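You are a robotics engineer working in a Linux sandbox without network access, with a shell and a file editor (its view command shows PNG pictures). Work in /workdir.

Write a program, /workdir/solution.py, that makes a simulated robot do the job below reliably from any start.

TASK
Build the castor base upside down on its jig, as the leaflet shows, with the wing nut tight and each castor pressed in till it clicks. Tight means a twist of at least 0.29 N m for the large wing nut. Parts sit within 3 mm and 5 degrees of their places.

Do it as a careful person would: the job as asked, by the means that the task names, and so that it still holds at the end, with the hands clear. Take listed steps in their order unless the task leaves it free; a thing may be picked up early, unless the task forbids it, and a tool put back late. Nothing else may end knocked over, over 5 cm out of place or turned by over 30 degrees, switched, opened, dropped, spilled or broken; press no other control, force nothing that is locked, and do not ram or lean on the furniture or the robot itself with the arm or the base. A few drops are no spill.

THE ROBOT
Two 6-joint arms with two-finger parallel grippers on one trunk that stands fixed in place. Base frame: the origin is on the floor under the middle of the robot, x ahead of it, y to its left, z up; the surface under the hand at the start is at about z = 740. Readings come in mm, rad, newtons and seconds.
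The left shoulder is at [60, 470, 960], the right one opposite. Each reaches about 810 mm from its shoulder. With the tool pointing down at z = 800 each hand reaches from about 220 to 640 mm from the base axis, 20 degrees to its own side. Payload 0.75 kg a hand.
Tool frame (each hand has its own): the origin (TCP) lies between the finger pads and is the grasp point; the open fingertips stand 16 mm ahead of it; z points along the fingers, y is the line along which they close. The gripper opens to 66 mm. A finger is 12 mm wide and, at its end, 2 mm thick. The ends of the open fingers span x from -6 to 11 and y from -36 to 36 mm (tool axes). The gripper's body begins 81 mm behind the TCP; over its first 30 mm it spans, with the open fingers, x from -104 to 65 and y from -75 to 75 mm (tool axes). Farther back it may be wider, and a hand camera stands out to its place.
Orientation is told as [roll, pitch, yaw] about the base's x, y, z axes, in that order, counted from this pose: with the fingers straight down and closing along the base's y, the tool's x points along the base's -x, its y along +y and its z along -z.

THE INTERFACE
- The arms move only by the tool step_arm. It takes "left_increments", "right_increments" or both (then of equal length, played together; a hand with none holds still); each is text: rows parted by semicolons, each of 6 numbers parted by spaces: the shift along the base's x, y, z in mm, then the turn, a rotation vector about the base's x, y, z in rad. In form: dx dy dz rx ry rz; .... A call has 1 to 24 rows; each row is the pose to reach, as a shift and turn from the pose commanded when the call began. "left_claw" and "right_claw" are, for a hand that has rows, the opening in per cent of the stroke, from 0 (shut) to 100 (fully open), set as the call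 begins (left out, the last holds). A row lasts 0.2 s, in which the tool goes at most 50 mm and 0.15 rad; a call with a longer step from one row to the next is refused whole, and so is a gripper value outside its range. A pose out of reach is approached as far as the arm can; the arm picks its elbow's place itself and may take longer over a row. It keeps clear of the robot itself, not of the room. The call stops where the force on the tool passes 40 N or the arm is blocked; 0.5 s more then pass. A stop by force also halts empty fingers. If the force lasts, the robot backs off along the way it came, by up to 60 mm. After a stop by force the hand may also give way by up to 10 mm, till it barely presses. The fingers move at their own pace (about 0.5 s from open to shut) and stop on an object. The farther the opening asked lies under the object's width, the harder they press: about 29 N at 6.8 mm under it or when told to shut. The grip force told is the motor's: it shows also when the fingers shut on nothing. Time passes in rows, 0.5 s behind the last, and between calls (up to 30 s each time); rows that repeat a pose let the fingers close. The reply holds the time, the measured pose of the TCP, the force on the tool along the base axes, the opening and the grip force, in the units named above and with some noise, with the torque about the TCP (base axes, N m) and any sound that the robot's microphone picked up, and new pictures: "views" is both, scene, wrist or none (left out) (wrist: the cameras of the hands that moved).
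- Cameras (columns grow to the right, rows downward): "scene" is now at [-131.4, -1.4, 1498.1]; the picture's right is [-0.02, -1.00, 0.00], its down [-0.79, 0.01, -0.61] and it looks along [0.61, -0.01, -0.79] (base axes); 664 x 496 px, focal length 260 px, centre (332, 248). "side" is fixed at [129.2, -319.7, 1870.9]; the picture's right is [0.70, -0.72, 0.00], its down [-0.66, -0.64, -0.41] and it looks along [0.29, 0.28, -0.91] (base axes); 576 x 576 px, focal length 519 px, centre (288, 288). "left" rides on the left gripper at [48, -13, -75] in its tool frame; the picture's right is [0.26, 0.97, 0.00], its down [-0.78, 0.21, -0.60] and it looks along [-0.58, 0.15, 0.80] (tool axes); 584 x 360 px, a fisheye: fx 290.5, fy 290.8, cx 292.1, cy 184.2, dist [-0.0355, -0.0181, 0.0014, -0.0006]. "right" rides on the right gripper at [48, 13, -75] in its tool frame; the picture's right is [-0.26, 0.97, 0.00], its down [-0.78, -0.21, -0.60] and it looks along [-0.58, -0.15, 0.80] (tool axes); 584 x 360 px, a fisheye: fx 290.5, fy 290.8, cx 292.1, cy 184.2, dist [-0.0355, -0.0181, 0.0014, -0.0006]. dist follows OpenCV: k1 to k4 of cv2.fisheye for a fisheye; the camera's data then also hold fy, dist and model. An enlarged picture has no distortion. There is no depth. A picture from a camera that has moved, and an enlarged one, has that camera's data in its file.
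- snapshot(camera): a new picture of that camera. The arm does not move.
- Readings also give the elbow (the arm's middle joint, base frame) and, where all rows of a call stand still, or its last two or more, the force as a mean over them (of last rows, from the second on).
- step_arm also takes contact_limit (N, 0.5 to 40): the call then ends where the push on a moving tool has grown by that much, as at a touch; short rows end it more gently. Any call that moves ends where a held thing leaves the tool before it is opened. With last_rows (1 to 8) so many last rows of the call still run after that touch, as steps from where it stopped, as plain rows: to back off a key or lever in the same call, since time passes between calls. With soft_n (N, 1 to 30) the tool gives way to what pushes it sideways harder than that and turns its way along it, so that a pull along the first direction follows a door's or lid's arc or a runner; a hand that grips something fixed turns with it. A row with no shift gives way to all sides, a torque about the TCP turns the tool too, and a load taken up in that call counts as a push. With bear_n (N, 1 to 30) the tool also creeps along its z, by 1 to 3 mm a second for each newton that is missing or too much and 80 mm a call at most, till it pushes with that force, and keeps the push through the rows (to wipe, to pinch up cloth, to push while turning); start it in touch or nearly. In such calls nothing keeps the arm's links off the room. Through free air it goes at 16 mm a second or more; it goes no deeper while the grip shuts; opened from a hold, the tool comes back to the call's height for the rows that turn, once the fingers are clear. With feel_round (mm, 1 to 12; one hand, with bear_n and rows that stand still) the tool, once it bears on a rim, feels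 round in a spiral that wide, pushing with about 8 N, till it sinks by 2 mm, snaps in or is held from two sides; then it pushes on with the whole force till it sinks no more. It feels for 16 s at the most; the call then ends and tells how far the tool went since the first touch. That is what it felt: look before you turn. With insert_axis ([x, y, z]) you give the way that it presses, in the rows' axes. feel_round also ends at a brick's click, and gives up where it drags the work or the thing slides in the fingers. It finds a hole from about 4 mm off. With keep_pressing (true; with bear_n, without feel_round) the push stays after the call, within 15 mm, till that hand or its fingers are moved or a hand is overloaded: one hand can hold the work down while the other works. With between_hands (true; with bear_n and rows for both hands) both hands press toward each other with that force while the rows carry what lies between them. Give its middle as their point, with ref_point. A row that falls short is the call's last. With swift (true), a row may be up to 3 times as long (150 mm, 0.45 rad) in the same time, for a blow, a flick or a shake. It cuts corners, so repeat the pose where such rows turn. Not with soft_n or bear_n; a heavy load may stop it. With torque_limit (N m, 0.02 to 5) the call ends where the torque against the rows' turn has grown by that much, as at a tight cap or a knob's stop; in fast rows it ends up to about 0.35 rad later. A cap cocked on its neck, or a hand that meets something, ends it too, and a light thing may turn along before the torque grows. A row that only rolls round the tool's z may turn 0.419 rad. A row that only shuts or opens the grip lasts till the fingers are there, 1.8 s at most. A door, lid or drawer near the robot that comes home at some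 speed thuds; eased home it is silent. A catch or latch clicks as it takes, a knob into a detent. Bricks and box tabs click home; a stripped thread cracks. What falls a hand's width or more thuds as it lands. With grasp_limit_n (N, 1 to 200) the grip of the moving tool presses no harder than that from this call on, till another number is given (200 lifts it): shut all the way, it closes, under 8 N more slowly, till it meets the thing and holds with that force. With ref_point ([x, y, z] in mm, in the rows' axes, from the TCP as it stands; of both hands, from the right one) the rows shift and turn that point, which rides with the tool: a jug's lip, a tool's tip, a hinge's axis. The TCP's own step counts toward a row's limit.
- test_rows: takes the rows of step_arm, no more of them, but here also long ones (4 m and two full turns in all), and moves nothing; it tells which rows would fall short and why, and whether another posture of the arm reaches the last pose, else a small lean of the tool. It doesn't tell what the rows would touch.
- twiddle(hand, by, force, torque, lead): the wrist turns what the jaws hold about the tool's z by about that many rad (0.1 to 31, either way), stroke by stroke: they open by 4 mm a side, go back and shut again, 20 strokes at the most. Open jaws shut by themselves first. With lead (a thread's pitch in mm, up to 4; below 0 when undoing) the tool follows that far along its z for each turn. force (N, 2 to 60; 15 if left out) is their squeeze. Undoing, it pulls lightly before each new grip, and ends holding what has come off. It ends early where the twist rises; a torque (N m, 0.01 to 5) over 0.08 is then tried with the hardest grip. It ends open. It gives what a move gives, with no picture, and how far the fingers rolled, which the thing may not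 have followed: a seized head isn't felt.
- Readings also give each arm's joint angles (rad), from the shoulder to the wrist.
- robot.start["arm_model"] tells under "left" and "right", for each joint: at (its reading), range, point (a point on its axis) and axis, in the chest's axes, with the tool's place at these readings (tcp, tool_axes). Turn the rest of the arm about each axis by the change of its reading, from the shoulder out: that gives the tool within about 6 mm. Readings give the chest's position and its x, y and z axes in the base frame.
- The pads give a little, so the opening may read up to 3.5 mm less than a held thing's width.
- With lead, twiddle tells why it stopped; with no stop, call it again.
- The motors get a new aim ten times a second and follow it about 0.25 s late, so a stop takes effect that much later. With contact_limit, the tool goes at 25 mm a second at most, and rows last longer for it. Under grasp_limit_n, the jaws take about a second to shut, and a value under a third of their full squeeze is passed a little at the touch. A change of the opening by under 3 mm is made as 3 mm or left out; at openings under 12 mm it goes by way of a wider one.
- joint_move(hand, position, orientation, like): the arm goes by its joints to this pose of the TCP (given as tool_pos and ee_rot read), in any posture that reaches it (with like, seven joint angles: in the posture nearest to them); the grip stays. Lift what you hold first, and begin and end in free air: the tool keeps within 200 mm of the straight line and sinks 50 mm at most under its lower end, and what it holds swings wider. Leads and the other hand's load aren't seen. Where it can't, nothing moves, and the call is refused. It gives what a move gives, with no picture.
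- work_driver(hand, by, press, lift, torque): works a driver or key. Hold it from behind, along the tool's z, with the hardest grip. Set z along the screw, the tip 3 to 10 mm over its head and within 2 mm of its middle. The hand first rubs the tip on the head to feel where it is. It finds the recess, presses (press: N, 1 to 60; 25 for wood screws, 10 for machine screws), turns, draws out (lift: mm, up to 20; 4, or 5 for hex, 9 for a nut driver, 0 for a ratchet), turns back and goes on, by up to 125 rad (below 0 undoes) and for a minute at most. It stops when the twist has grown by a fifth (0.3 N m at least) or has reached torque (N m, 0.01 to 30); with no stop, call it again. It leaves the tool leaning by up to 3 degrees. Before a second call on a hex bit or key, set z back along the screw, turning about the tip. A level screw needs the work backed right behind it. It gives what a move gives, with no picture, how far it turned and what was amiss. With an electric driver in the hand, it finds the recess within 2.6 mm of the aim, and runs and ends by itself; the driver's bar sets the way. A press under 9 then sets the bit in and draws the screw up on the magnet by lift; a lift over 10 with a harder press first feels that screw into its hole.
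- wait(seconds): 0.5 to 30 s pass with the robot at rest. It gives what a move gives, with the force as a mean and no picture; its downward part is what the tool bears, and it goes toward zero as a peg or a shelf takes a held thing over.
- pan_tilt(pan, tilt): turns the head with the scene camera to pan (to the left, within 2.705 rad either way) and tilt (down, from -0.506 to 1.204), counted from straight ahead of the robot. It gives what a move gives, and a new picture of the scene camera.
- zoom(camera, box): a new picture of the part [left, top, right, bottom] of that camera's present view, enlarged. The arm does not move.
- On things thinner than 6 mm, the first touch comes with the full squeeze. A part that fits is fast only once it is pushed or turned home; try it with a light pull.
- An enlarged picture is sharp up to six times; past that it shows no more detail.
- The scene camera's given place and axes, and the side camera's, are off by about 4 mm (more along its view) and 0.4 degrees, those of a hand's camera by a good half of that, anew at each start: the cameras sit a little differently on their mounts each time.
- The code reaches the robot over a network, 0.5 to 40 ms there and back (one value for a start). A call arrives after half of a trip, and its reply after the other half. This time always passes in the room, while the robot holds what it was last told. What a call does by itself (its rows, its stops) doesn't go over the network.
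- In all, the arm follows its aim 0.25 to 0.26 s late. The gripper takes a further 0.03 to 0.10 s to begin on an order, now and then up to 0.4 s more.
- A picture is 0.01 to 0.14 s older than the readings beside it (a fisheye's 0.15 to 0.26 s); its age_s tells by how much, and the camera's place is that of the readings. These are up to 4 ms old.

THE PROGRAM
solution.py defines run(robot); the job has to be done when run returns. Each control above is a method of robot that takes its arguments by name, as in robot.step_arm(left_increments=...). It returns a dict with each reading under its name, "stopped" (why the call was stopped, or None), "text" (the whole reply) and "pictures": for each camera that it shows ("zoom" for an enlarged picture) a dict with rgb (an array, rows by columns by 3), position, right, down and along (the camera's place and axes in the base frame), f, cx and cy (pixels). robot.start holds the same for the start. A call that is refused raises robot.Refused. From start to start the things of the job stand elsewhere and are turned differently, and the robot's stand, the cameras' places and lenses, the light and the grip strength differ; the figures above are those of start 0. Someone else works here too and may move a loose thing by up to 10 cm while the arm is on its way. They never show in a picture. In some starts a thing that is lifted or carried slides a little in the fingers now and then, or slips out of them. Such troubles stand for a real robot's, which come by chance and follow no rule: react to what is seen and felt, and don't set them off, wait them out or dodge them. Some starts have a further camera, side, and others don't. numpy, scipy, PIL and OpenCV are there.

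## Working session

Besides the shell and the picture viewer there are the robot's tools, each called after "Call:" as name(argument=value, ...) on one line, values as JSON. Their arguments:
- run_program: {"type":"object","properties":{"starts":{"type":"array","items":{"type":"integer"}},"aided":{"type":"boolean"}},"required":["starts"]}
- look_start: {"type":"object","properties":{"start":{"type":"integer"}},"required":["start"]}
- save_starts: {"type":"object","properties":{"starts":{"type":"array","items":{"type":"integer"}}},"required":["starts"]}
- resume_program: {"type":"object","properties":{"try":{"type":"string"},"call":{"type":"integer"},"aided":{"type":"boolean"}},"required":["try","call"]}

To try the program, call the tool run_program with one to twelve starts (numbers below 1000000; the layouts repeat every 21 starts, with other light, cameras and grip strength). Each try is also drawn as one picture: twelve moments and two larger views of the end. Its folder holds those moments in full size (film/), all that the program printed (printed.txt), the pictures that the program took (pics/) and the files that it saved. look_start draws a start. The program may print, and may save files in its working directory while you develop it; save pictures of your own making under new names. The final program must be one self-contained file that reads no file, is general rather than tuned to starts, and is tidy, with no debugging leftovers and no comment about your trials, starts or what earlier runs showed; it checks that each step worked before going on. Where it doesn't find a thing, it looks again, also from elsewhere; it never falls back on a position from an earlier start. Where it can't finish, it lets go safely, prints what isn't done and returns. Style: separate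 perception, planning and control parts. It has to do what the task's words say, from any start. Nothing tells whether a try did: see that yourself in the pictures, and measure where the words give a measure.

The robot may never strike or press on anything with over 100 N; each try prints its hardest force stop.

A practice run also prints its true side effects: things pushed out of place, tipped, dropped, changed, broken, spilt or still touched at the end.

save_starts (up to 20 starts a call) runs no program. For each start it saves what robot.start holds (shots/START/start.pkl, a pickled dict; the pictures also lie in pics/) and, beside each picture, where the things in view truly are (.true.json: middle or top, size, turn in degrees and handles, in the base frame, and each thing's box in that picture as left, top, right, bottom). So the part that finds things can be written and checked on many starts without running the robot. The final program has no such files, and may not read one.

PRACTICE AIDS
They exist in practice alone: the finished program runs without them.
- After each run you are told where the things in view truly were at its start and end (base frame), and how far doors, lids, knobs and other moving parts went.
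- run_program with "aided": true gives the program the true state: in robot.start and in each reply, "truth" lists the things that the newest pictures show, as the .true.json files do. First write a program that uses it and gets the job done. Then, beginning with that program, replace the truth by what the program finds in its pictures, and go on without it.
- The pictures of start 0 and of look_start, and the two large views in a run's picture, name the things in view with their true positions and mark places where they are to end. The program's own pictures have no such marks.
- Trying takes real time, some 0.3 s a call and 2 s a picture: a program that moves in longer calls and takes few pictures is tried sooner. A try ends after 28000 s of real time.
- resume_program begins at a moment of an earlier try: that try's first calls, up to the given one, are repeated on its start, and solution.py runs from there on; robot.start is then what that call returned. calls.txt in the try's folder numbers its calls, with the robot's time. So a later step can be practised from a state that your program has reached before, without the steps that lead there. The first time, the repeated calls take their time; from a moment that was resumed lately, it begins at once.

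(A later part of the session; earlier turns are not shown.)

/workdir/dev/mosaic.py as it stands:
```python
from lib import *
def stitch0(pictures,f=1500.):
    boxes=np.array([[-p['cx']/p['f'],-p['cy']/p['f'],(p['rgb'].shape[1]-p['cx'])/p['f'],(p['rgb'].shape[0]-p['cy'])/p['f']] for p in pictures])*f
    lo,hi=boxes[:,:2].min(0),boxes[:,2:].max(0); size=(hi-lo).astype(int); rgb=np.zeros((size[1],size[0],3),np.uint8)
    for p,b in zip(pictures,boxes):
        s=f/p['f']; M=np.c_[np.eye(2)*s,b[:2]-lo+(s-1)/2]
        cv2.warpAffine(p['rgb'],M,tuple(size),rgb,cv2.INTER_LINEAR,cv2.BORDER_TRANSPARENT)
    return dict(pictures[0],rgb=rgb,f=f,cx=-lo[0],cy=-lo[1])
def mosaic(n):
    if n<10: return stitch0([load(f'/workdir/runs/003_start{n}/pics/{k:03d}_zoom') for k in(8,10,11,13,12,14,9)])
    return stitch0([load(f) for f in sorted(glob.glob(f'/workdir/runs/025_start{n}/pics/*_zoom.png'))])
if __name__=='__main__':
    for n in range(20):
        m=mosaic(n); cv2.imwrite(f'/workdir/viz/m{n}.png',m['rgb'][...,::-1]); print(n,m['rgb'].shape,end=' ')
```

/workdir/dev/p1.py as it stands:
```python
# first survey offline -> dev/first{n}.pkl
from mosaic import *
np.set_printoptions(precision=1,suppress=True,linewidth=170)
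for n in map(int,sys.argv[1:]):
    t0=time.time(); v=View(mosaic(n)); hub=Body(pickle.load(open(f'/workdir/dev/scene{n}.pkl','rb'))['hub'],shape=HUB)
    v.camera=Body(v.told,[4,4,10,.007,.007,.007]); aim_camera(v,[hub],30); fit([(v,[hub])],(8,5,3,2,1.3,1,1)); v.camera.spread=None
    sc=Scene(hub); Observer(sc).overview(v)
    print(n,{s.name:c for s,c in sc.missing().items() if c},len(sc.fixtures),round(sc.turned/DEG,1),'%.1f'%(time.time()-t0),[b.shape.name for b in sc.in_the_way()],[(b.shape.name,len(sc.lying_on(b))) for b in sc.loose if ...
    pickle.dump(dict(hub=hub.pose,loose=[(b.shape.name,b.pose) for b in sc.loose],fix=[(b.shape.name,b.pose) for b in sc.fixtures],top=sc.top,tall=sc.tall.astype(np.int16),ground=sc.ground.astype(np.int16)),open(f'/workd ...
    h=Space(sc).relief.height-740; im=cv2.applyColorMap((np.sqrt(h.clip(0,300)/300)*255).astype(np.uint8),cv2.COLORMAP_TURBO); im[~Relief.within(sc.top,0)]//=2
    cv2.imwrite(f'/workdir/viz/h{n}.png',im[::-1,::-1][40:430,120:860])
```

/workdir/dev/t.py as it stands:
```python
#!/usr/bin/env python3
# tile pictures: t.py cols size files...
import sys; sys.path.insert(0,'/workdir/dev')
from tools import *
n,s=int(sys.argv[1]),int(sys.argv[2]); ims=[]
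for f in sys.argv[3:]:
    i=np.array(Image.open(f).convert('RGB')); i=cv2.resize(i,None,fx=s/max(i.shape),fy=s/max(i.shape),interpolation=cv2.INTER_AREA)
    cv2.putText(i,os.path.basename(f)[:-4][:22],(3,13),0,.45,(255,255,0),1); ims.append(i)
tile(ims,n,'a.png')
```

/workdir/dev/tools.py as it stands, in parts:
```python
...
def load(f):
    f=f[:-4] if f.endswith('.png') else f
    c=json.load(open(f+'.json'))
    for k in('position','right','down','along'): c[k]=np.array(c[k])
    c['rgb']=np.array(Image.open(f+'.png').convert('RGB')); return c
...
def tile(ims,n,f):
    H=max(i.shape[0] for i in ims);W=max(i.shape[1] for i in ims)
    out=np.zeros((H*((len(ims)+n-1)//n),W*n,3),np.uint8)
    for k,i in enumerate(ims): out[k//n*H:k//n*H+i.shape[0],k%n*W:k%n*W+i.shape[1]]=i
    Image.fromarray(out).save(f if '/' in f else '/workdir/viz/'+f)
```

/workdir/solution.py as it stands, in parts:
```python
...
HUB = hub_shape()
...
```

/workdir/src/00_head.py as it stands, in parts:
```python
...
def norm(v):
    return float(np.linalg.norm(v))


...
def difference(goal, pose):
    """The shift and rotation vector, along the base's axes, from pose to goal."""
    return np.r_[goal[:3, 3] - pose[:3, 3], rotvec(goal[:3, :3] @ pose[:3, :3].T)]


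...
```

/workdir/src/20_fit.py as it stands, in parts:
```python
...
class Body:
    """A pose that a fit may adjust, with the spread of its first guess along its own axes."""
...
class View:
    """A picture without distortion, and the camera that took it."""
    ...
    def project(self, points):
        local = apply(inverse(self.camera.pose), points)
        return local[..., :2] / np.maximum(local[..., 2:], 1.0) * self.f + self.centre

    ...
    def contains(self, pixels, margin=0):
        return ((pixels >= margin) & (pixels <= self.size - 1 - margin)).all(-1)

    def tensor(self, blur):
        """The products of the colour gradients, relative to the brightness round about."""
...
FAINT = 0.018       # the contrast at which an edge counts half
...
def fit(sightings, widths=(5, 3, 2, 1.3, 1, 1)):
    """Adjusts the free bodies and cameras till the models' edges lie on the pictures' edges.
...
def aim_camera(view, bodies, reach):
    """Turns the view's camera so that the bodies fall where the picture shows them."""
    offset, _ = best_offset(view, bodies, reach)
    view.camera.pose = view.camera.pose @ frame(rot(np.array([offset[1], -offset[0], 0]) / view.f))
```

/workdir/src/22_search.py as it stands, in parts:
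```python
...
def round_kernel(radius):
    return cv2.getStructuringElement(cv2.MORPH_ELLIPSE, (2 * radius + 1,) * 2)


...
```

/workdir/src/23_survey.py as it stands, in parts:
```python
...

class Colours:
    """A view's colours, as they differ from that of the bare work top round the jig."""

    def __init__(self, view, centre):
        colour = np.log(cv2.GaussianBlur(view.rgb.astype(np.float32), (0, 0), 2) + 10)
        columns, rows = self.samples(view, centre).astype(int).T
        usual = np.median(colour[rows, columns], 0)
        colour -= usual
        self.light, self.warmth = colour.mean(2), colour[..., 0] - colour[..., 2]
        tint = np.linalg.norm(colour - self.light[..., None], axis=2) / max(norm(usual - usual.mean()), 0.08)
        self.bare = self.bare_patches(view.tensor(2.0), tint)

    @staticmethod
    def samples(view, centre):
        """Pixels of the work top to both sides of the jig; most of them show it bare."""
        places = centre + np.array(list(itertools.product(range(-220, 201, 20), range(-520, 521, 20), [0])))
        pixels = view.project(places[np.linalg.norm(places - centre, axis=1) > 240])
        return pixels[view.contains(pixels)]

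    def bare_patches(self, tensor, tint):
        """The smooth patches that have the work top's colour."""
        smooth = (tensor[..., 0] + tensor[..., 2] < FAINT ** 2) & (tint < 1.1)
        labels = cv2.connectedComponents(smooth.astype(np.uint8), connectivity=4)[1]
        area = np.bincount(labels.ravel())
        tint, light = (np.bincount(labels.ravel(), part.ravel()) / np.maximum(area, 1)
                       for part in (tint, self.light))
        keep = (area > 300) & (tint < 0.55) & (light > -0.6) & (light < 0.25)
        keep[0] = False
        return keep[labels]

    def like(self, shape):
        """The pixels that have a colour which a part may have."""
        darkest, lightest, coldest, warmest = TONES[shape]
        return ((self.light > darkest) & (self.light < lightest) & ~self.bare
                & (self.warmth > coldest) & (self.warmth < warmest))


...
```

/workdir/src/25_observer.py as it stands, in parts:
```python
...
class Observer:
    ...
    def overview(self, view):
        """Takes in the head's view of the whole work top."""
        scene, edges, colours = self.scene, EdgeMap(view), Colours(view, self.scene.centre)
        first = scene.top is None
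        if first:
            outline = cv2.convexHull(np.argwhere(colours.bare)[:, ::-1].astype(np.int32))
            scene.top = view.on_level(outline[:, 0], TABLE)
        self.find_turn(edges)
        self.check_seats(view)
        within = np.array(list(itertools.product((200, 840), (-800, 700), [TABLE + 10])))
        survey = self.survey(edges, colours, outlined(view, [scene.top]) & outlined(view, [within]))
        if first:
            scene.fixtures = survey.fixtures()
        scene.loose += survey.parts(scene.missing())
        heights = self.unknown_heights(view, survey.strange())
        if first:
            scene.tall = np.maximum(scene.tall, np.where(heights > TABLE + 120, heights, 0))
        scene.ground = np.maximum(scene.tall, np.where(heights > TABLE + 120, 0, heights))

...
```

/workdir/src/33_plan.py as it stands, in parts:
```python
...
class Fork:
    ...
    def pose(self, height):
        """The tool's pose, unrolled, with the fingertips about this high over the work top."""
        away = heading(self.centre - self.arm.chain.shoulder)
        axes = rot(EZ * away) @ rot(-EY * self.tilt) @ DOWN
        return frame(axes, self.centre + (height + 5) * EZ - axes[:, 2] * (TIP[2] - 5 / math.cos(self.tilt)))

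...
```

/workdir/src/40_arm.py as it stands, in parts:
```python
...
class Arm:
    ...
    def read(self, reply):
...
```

```bash
cd /workdir/dev; cat > /tmp/d.py <<'E'
import sys; sys.path.insert(0,'/workdir/dev')
from mosaic import *
np.set_printoptions(precision=1,suppress=True,linewidth=170)
ims=[]
for n in map(int,sys.argv[1:]):
    v=View(mosaic(n)); hub=Body(pickle.load(open(f'/workdir/dev/scene{n}.pkl','rb'))['hub'],shape=HUB)
    v.camera=Body(v.told,[4,4,10,.007,.007,.007]); aim_camera(v,[hub],30); fit([(v,[hub])],(8,5,3,2,1.3,1,1)); v.camera.spread=None
    print(n,hub.support,difference(v.camera.pose,v.told)*[1,1,1,57,57,57])
    c=Colours(v,hub.pose[:3,3]); im=v.rgb.copy(); im[c.bare]=im[c.bare]//2+np.array([0,100,0],np.uint8)
    ims.append(cv2.resize(im,None,fx=.3,fy=.3,interpolation=cv2.INTER_AREA))
tile(ims,2,'a.png')
E
OMP_NUM_THREADS=1 python3 /tmp/d.py 0 4 15 19 9 5; diff <(cat /tmp/src_old/23_survey.py) ../src/23_survey.py | head -60
```

```text
0 0.8104630278856434 [-3.5 -4.9  1.5 -0.2 -0.2 -0. ]
4 0.8032021629912416 [-4.4 -4.3  3.8  0.2 -0.1 -0. ]
15 0.8098429609001618 [-2.3  2.7  0.  -0.2 -0.5  0. ]
19 0.8222573570091886 [-3.2 -0.1  3.8 -0.2  0.1 -0. ]
9 0.8072693205430331 [-3.4  3.6  3.2  0.2  0.5  0. ]
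5 0.8021788051466768 [ 4.2 -1.6  3.6 -0.4 -0.4 -0. ]
24,27c24
<         ring = [apply(shift(centre) @ turn(EZ, angle * DEG), [radius, 0, 0])
<                 for angle in range(55, 306, 5) for radius in (240, 270, 300)]
<         pixels = view.project(np.array(ring))
<         columns, rows = pixels[view.contains(pixels)].astype(int).T
---
>         columns, rows = self.samples(view, centre).astype(int).T
33a31,37
>     @staticmethod
>     def samples(view, centre):
>         """Pixels of the work top to both sides of the jig; most of them show it bare."""
>         places = centre + np.array(list(itertools.product(range(-220, 201, 20), range(-520, 521, 20), [0])))
>         pixels = view.project(places[np.linalg.norm(places - centre, axis=1) > 240])
>         return pixels[view.contains(pixels)]
> 
64d67
< COUNTS = {LEG: 5, DISC: 1, CASTOR: 5, WASHER: 1, BUSH: 5, NUT: 1}       # large parts first
67c70
< USUAL_RESTS = {
---
> USUAL_RESTS = {     # in the order of the search: large parts first
69,70c72,73
<     BUSH: np.r_[resting(BUSH, [EZ, -EZ], 1), resting(BUSH, [(1, 0, 0.2)], 18)],
<     NUT: resting(NUT, [EZ], 12, 2), WASHER: resting(WASHER, [EZ], 1)}
---
>     WASHER: resting(WASHER, [EZ], 1), BUSH: np.r_[resting(BUSH, [EZ, -EZ], 1), resting(BUSH, [(1, 0, 0.2)], 18)],
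>     NUT: resting(NUT, [EZ], 12, 2)}
100a104,115
> def locate(view, shape, poses, spread, covers, reach):
>     """The best fit from the first of some poses or, if that is poor, from any of them; or None."""
>     covers = [body for body in covers if norm(body.centre - poses[0][:3, 3]) < body.shape.radius + 170]
>     widths = (8, 5, 3, 2, 1.3, 1, 1)
>     fits = [observe(view, shape, poses[0], spread, covers),
>             observe(view, shape, poses[0], spread, covers, reach, widths)]
>     if best_of(fits).support < 0.64:
>         fits += [observe(view, shape, pose, spread, covers, reach, widths) for pose in poses[1:]]
>     body = best_of(fits)
>     return body if body.support > 0.5 and body.seen > 20 else None
> 
> 
117,127c132,141
<     def __init__(self, view, known, region, colours):
<         self.view, self.known, self.region, self.colours = view, list(known), region.copy(), colours
<         self.edges, self.found = EdgeMap(view), []
<         for body in known:
<             self.explain(body)
< 
<     def explain(self, body):
<         """Takes a thing out of the search, but not what may lie on a flat one."""
<         if body.shape in (HUB, DISC, *FIXTURE_RESTS):
<             self.edges.erase(body)
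<         if body.shape not in (JIG, DISC, *FIXTURE_RESTS):
---
>     def __init__(self, edges, supports, known, region, colours):
>         """Parts may lie on the supports, but not on the other known things."""
>         self.view, self.edges, self.colours = edges.view, edges, colours
>         self.known, self.found, self.region = supports + known, [], region.copy()
>         for body in self.known:
>             self.explain(body, body in supports)
> 
```

View /workdir/viz/a.png

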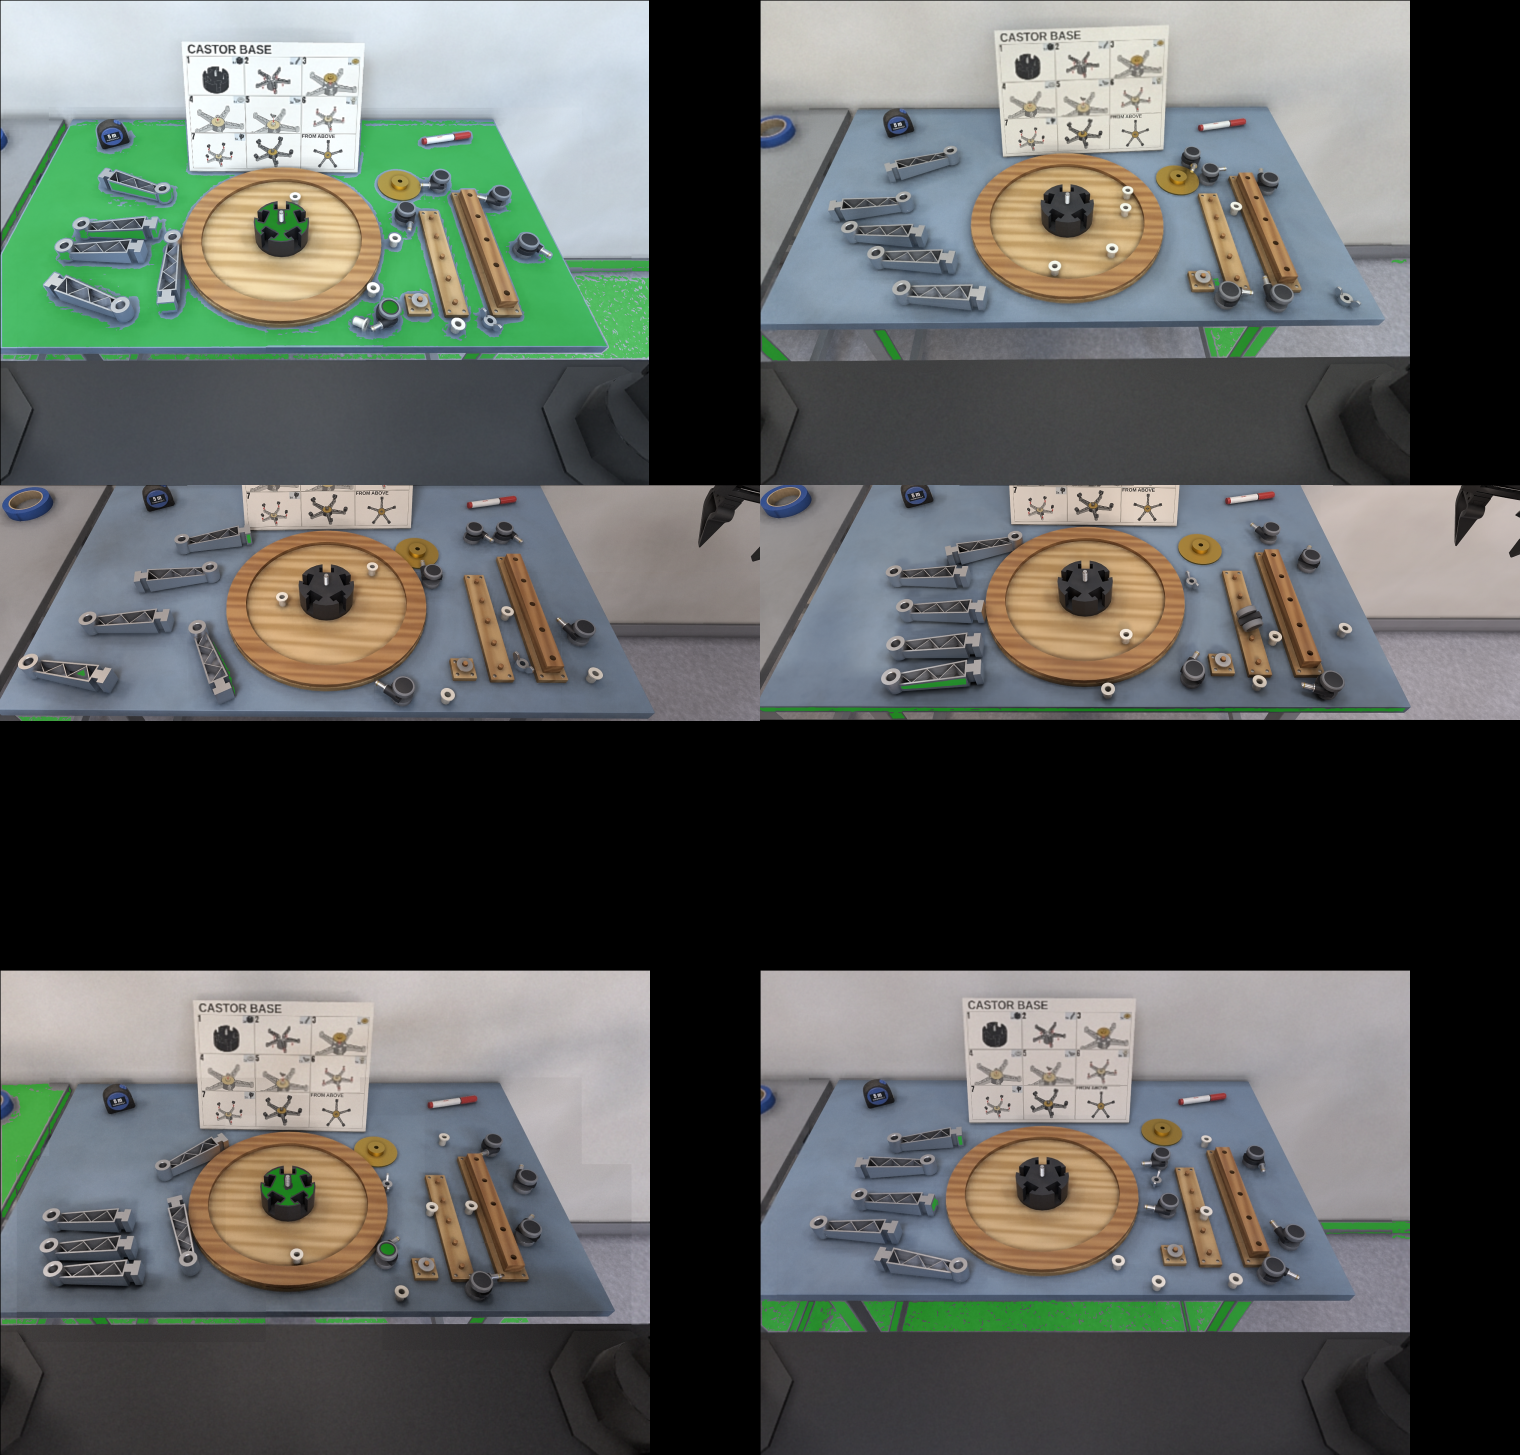

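```bash
cd /workdir; python3 - <<'E'
p='src/23_survey.py'; s=open(p).read()
a=s.index("class Colours:"); b=s.index("    def like(self, shape):")
s=s[:a]+'''class Colours:
    """A view's colours, as they differ from that of the bare work top round the jig."""

    def __init__(self, view, centre):
        colour = np.log(cv2.GaussianBlur(view.rgb.astype(np.float32), (0, 0), 2) + 10)
        smooth = view.tensor(2.0)[..., ::2].sum(2) < FAINT ** 2
        spots = tuple(self.samples(view, centre).astype(int).T[::-1])
        usual = self.commonest(colour[spots][smooth[spots]] if smooth[spots].any() else colour[spots])
        colour -= usual
        self.light, self.warmth = colour.mean(2), colour[..., 0] - colour[..., 2]
        tint = np.linalg.norm(colour - self.light[..., None], axis=2) / max(norm(usual - usual.mean()), 0.08)
        patches = cv2.connectedComponents((smooth & (tint < 1.1)).astype(np.uint8), connectivity=4)[1]
        area = np.bincount(patches.ravel())
        tint, light = (np.bincount(patches.ravel(), part.ravel()) / np.maximum(area, 1) for part in (tint, self.light))
        bare = (area > 300) & (tint < 0.55) & (light > -0.6) & (light < 0.25) & (np.arange(len(area)) > 0)
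        self.bare = bare[patches]
        self.top = (bare & (np.bincount(patches[spots], minlength=len(area)) > 0.04 * len(spots[0])))[patches]

    @staticmethod
    def samples(view, centre):
        """Pixels of the work top to both sides of the jig; many of them show it bare."""
        places = centre + np.array(list(itertools.product(range(-220, 201, 20), range(-460, 461, 20), [0])))
        pixels = view.project(places[np.linalg.norm(places - centre, axis=1) > 235])
        return pixels[view.contains(pixels)]

    @staticmethod
    def commonest(colours):
        hues = colours - 0.85 * colours.mean(1, keepdims=True)
        alike = np.linalg.norm(hues[:, None] - hues, axis=-1) < 0.06
        return np.median(colours[alike[alike.sum(1).argmax()]], 0)

'''+s[b:]
open(p,'w').write(s)
p='src/25_observer.py'; s=open(p).read()
s=s.replace("np.argwhere(colours.bare)[:, ::-1]","np.argwhere(colours.top)[:, ::-1]")
open(p,'w').write(s)
E
sed -i 's/im\[c.bare\]=im\[c.bare\]\/\/2+np.array(\[0,100,0\],np.uint8)/im[c.bare]=im[c.bare]\/\/2+np.array([0,100,0],np.uint8); im[c.bare\&~c.top]=(255,0,0)/; s/fx=.3,fy=.3/fx=.17,fy=.17/; s/tile(ims,2/tile(ims,4/' /tmp/d.py; cd dev;  OMP_NUM_THREADS=1 python3 /tmp/d.py $(seq 0 19) >/dev/null;  export OMP_NUM_THREADS=1; (python3 p1.py 0 1 2 3 4 5 6 7 8 9 > /tmp/a.txt 2>&1 &  python3 p1.py 10 11 12 13 14 15 16 17 18 19 > /tmp/b.txt 2>&1; wait); cat /tmp/a.txt /tmp/b.txt
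```

```text
0 {} 3 0.0 8.0 ['leg', 'bush'] [('clamp disc', 1)]
1 {} 3 0.0 6.3 ['bush', 'bush'] [('clamp disc', 1)]
2 {} 3 0.0 6.1 ['leg', 'bush', 'bush'] [('clamp disc', 1)]
3 {} 3 0.0 6.1 ['castor'] []
4 {} 3 0.0 5.8 ['bush', 'bush', 'bush', 'bush'] [('clamp disc', 1)]
5 {} 3 0.0 5.5 [] []
6 {} 3 0.0 5.9 ['bush'] []
7 {} 3 0.0 6.1 ['bush', 'bush'] [('clamp disc', 2)]
8 {} 3 0.0 5.6 ['bush'] []
9 {} 3 1.0 5.6 ['bush'] []
10 {} 3 0.0 7.2 ['bush'] []
11 {} 3 0.0 7.4 ['leg', 'bush', 'bush', 'bush'] [('clamp disc', 1)]
12 {} 3 0.0 7.1 ['bush', 'bush'] []
13 {} 3 0.0 4.7 ['castor'] [('clamp disc', 1)]
14 {} 3 0.0 6.6 ['leg', 'bush', 'bush'] []
15 {} 3 0.0 4.8 ['bush', 'bush'] [('clamp disc', 1)]
16 {} 3 0.0 6.6 ['bush', 'bush', 'bush'] [('clamp disc', 1)]
17 {} 3 0.0 4.9 ['bush', 'wing nut'] [('clamp disc', 1)]
18 {} 3 0.0 4.6 ['wing nut'] [('clamp disc', 1)]
19 {} 3 0.0 6.6 ['leg', 'leg', 'bush'] []
```

View /workdir/viz/a.png

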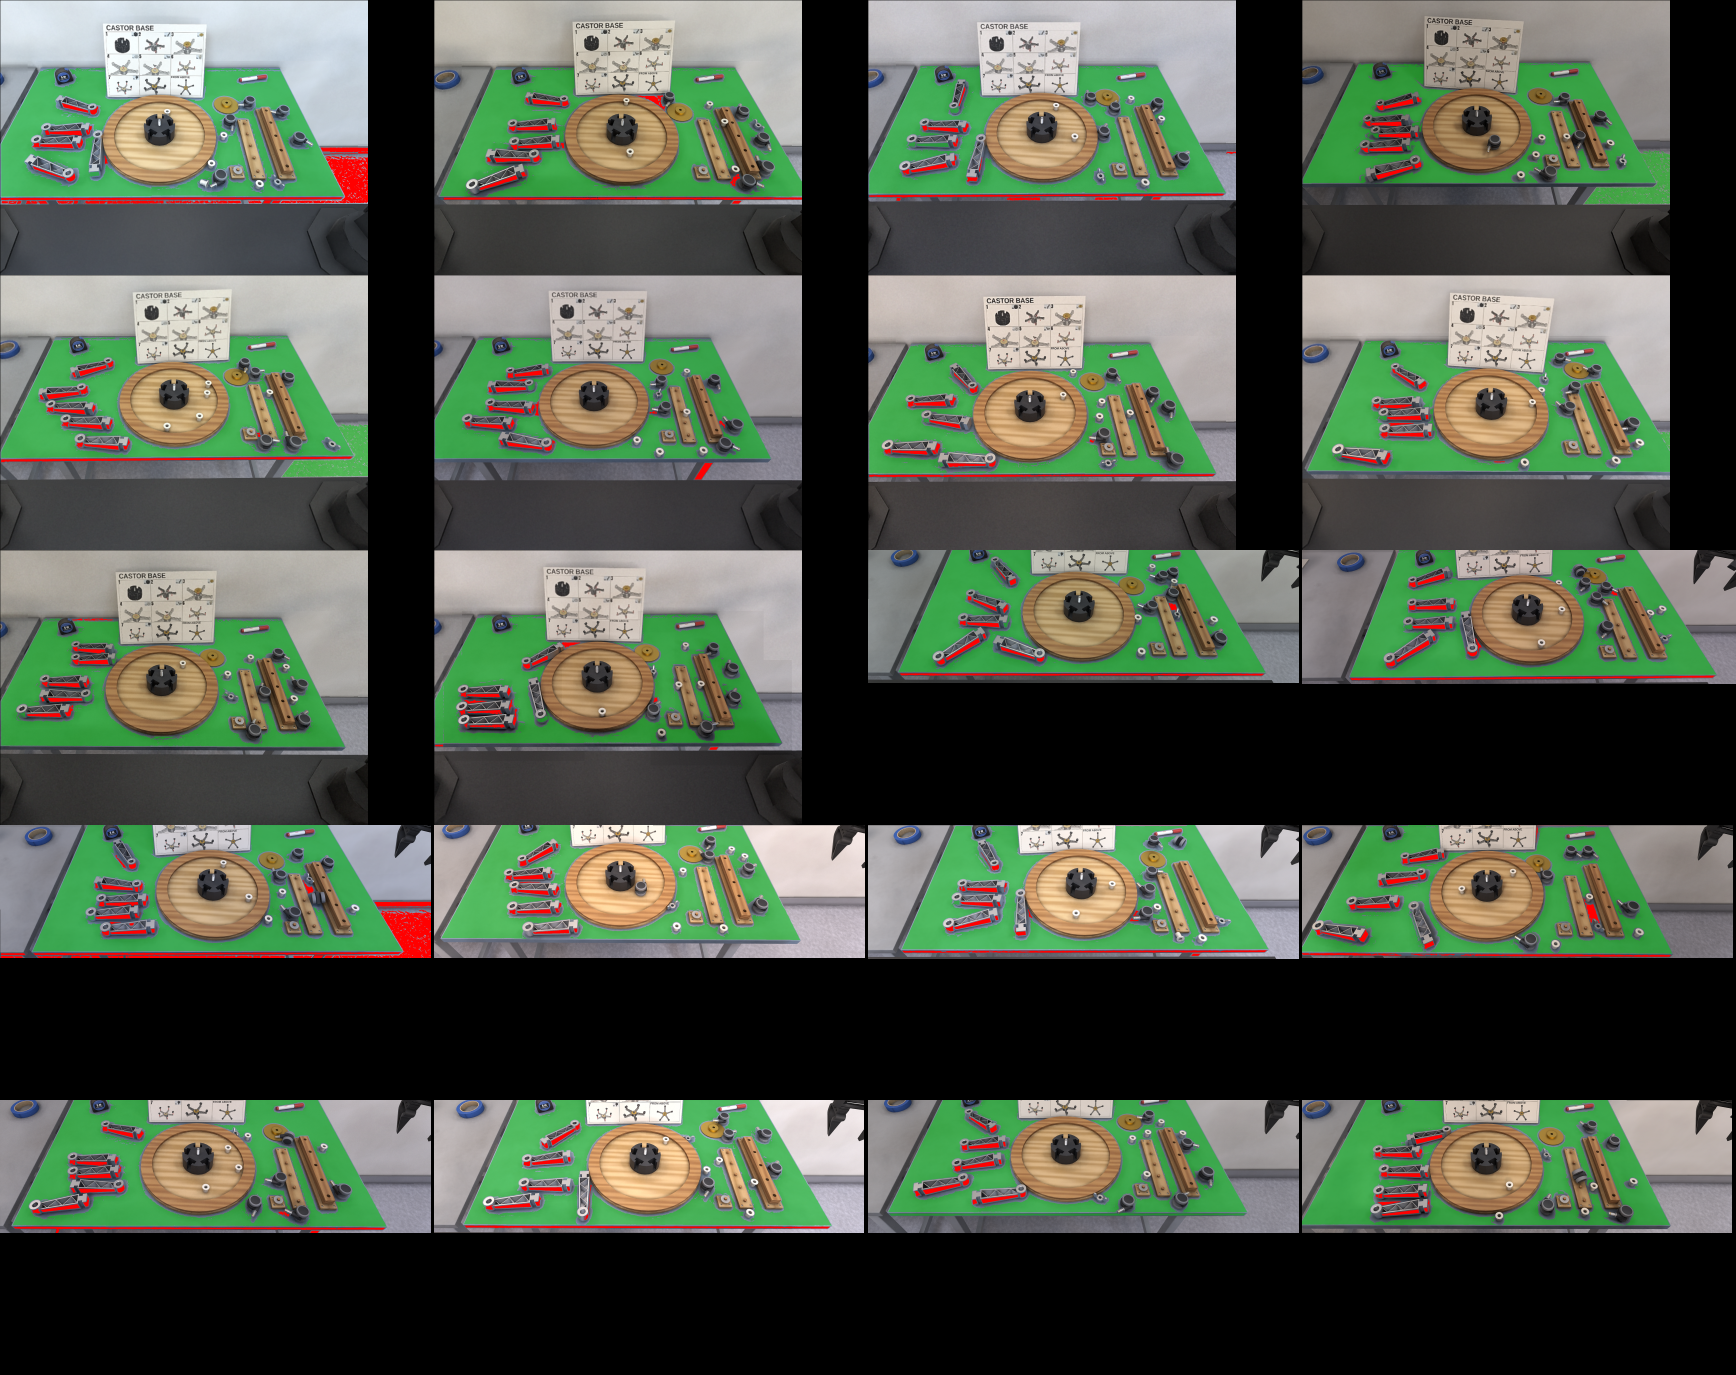

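```bash
cd /workdir; python3 - <<'E'
p='src/23_survey.py'; s=open(p).read()
s=s.replace('''        area = np.bincount(patches.ravel())
        tint, light = (''','''        area, plain = np.bincount(patches.ravel()), smooth & (tint < 0.7)
        tint, light = (''')
s=s.replace('''        self.top = (bare & (np.bincount(patches[spots], minlength=len(area)) > 0.04 * len(spots[0])))[patches]
''','''        broad = cv2.morphologyEx((self.bare & plain).astype(np.uint8), cv2.MORPH_OPEN, round_kernel(8))
        count, patches = cv2.connectedComponents(broad)
        self.top = (np.bincount(patches[spots], minlength=count) > 0.03 * len(spots[0]))[patches] & (broad > 0)
''')
open(p,'w').write(s)
E
cd dev; export OMP_NUM_THREADS=1; (python3 p1.py 0 1 2 3 4 5 6 7 8 9 > /tmp/a.txt 2>&1 &  python3 p1.py 10 11 12 13 14 15 16 17 18 19 > /tmp/b.txt 2>&1; wait); cat /tmp/a.txt /tmp/b.txt | cut -c1-30 | paste - - - -; cd ..; python3 dev/t.py 4 420 $(for n in $(seq 0 19); do echo viz/h$n.png; done)
```

```text
0 {} 3 0.0 6.8 ['leg', 'bush']	1 {} 3 0.0 5.9 ['bush', 'bush'	2 {} 3 0.0 5.9 ['leg', 'bush',	3 {} 3 0.0 5.7 ['castor'] []
4 {} 3 0.0 5.5 ['bush', 'bush'	5 {} 3 0.0 5.5 [] []	6 {} 3 0.0 5.6 ['bush'] []	7 {} 3 0.0 5.8 ['bush', 'bush'
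8 {} 3 0.0 5.6 ['bush'] []	9 {} 3 1.0 5.7 ['bush'] []	10 {} 3 0.0 5.9 ['bush'] []	11 {} 3 0.0 7.1 ['leg', 'bush'
12 {} 3 0.0 6.8 ['bush', 'bush	13 {} 3 0.0 4.6 ['castor'] [('	14 {} 3 0.0 6.7 ['leg', 'bush'	15 {} 3 0.0 4.9 ['bush', 'bush
16 {} 3 0.0 6.2 ['bush', 'bush	17 {} 3 0.0 4.8 ['bush', 'wing	18 {} 3 0.0 4.5 ['wing nut'] [	19 {} 3 0.0 6.4 ['leg', 'leg',
```

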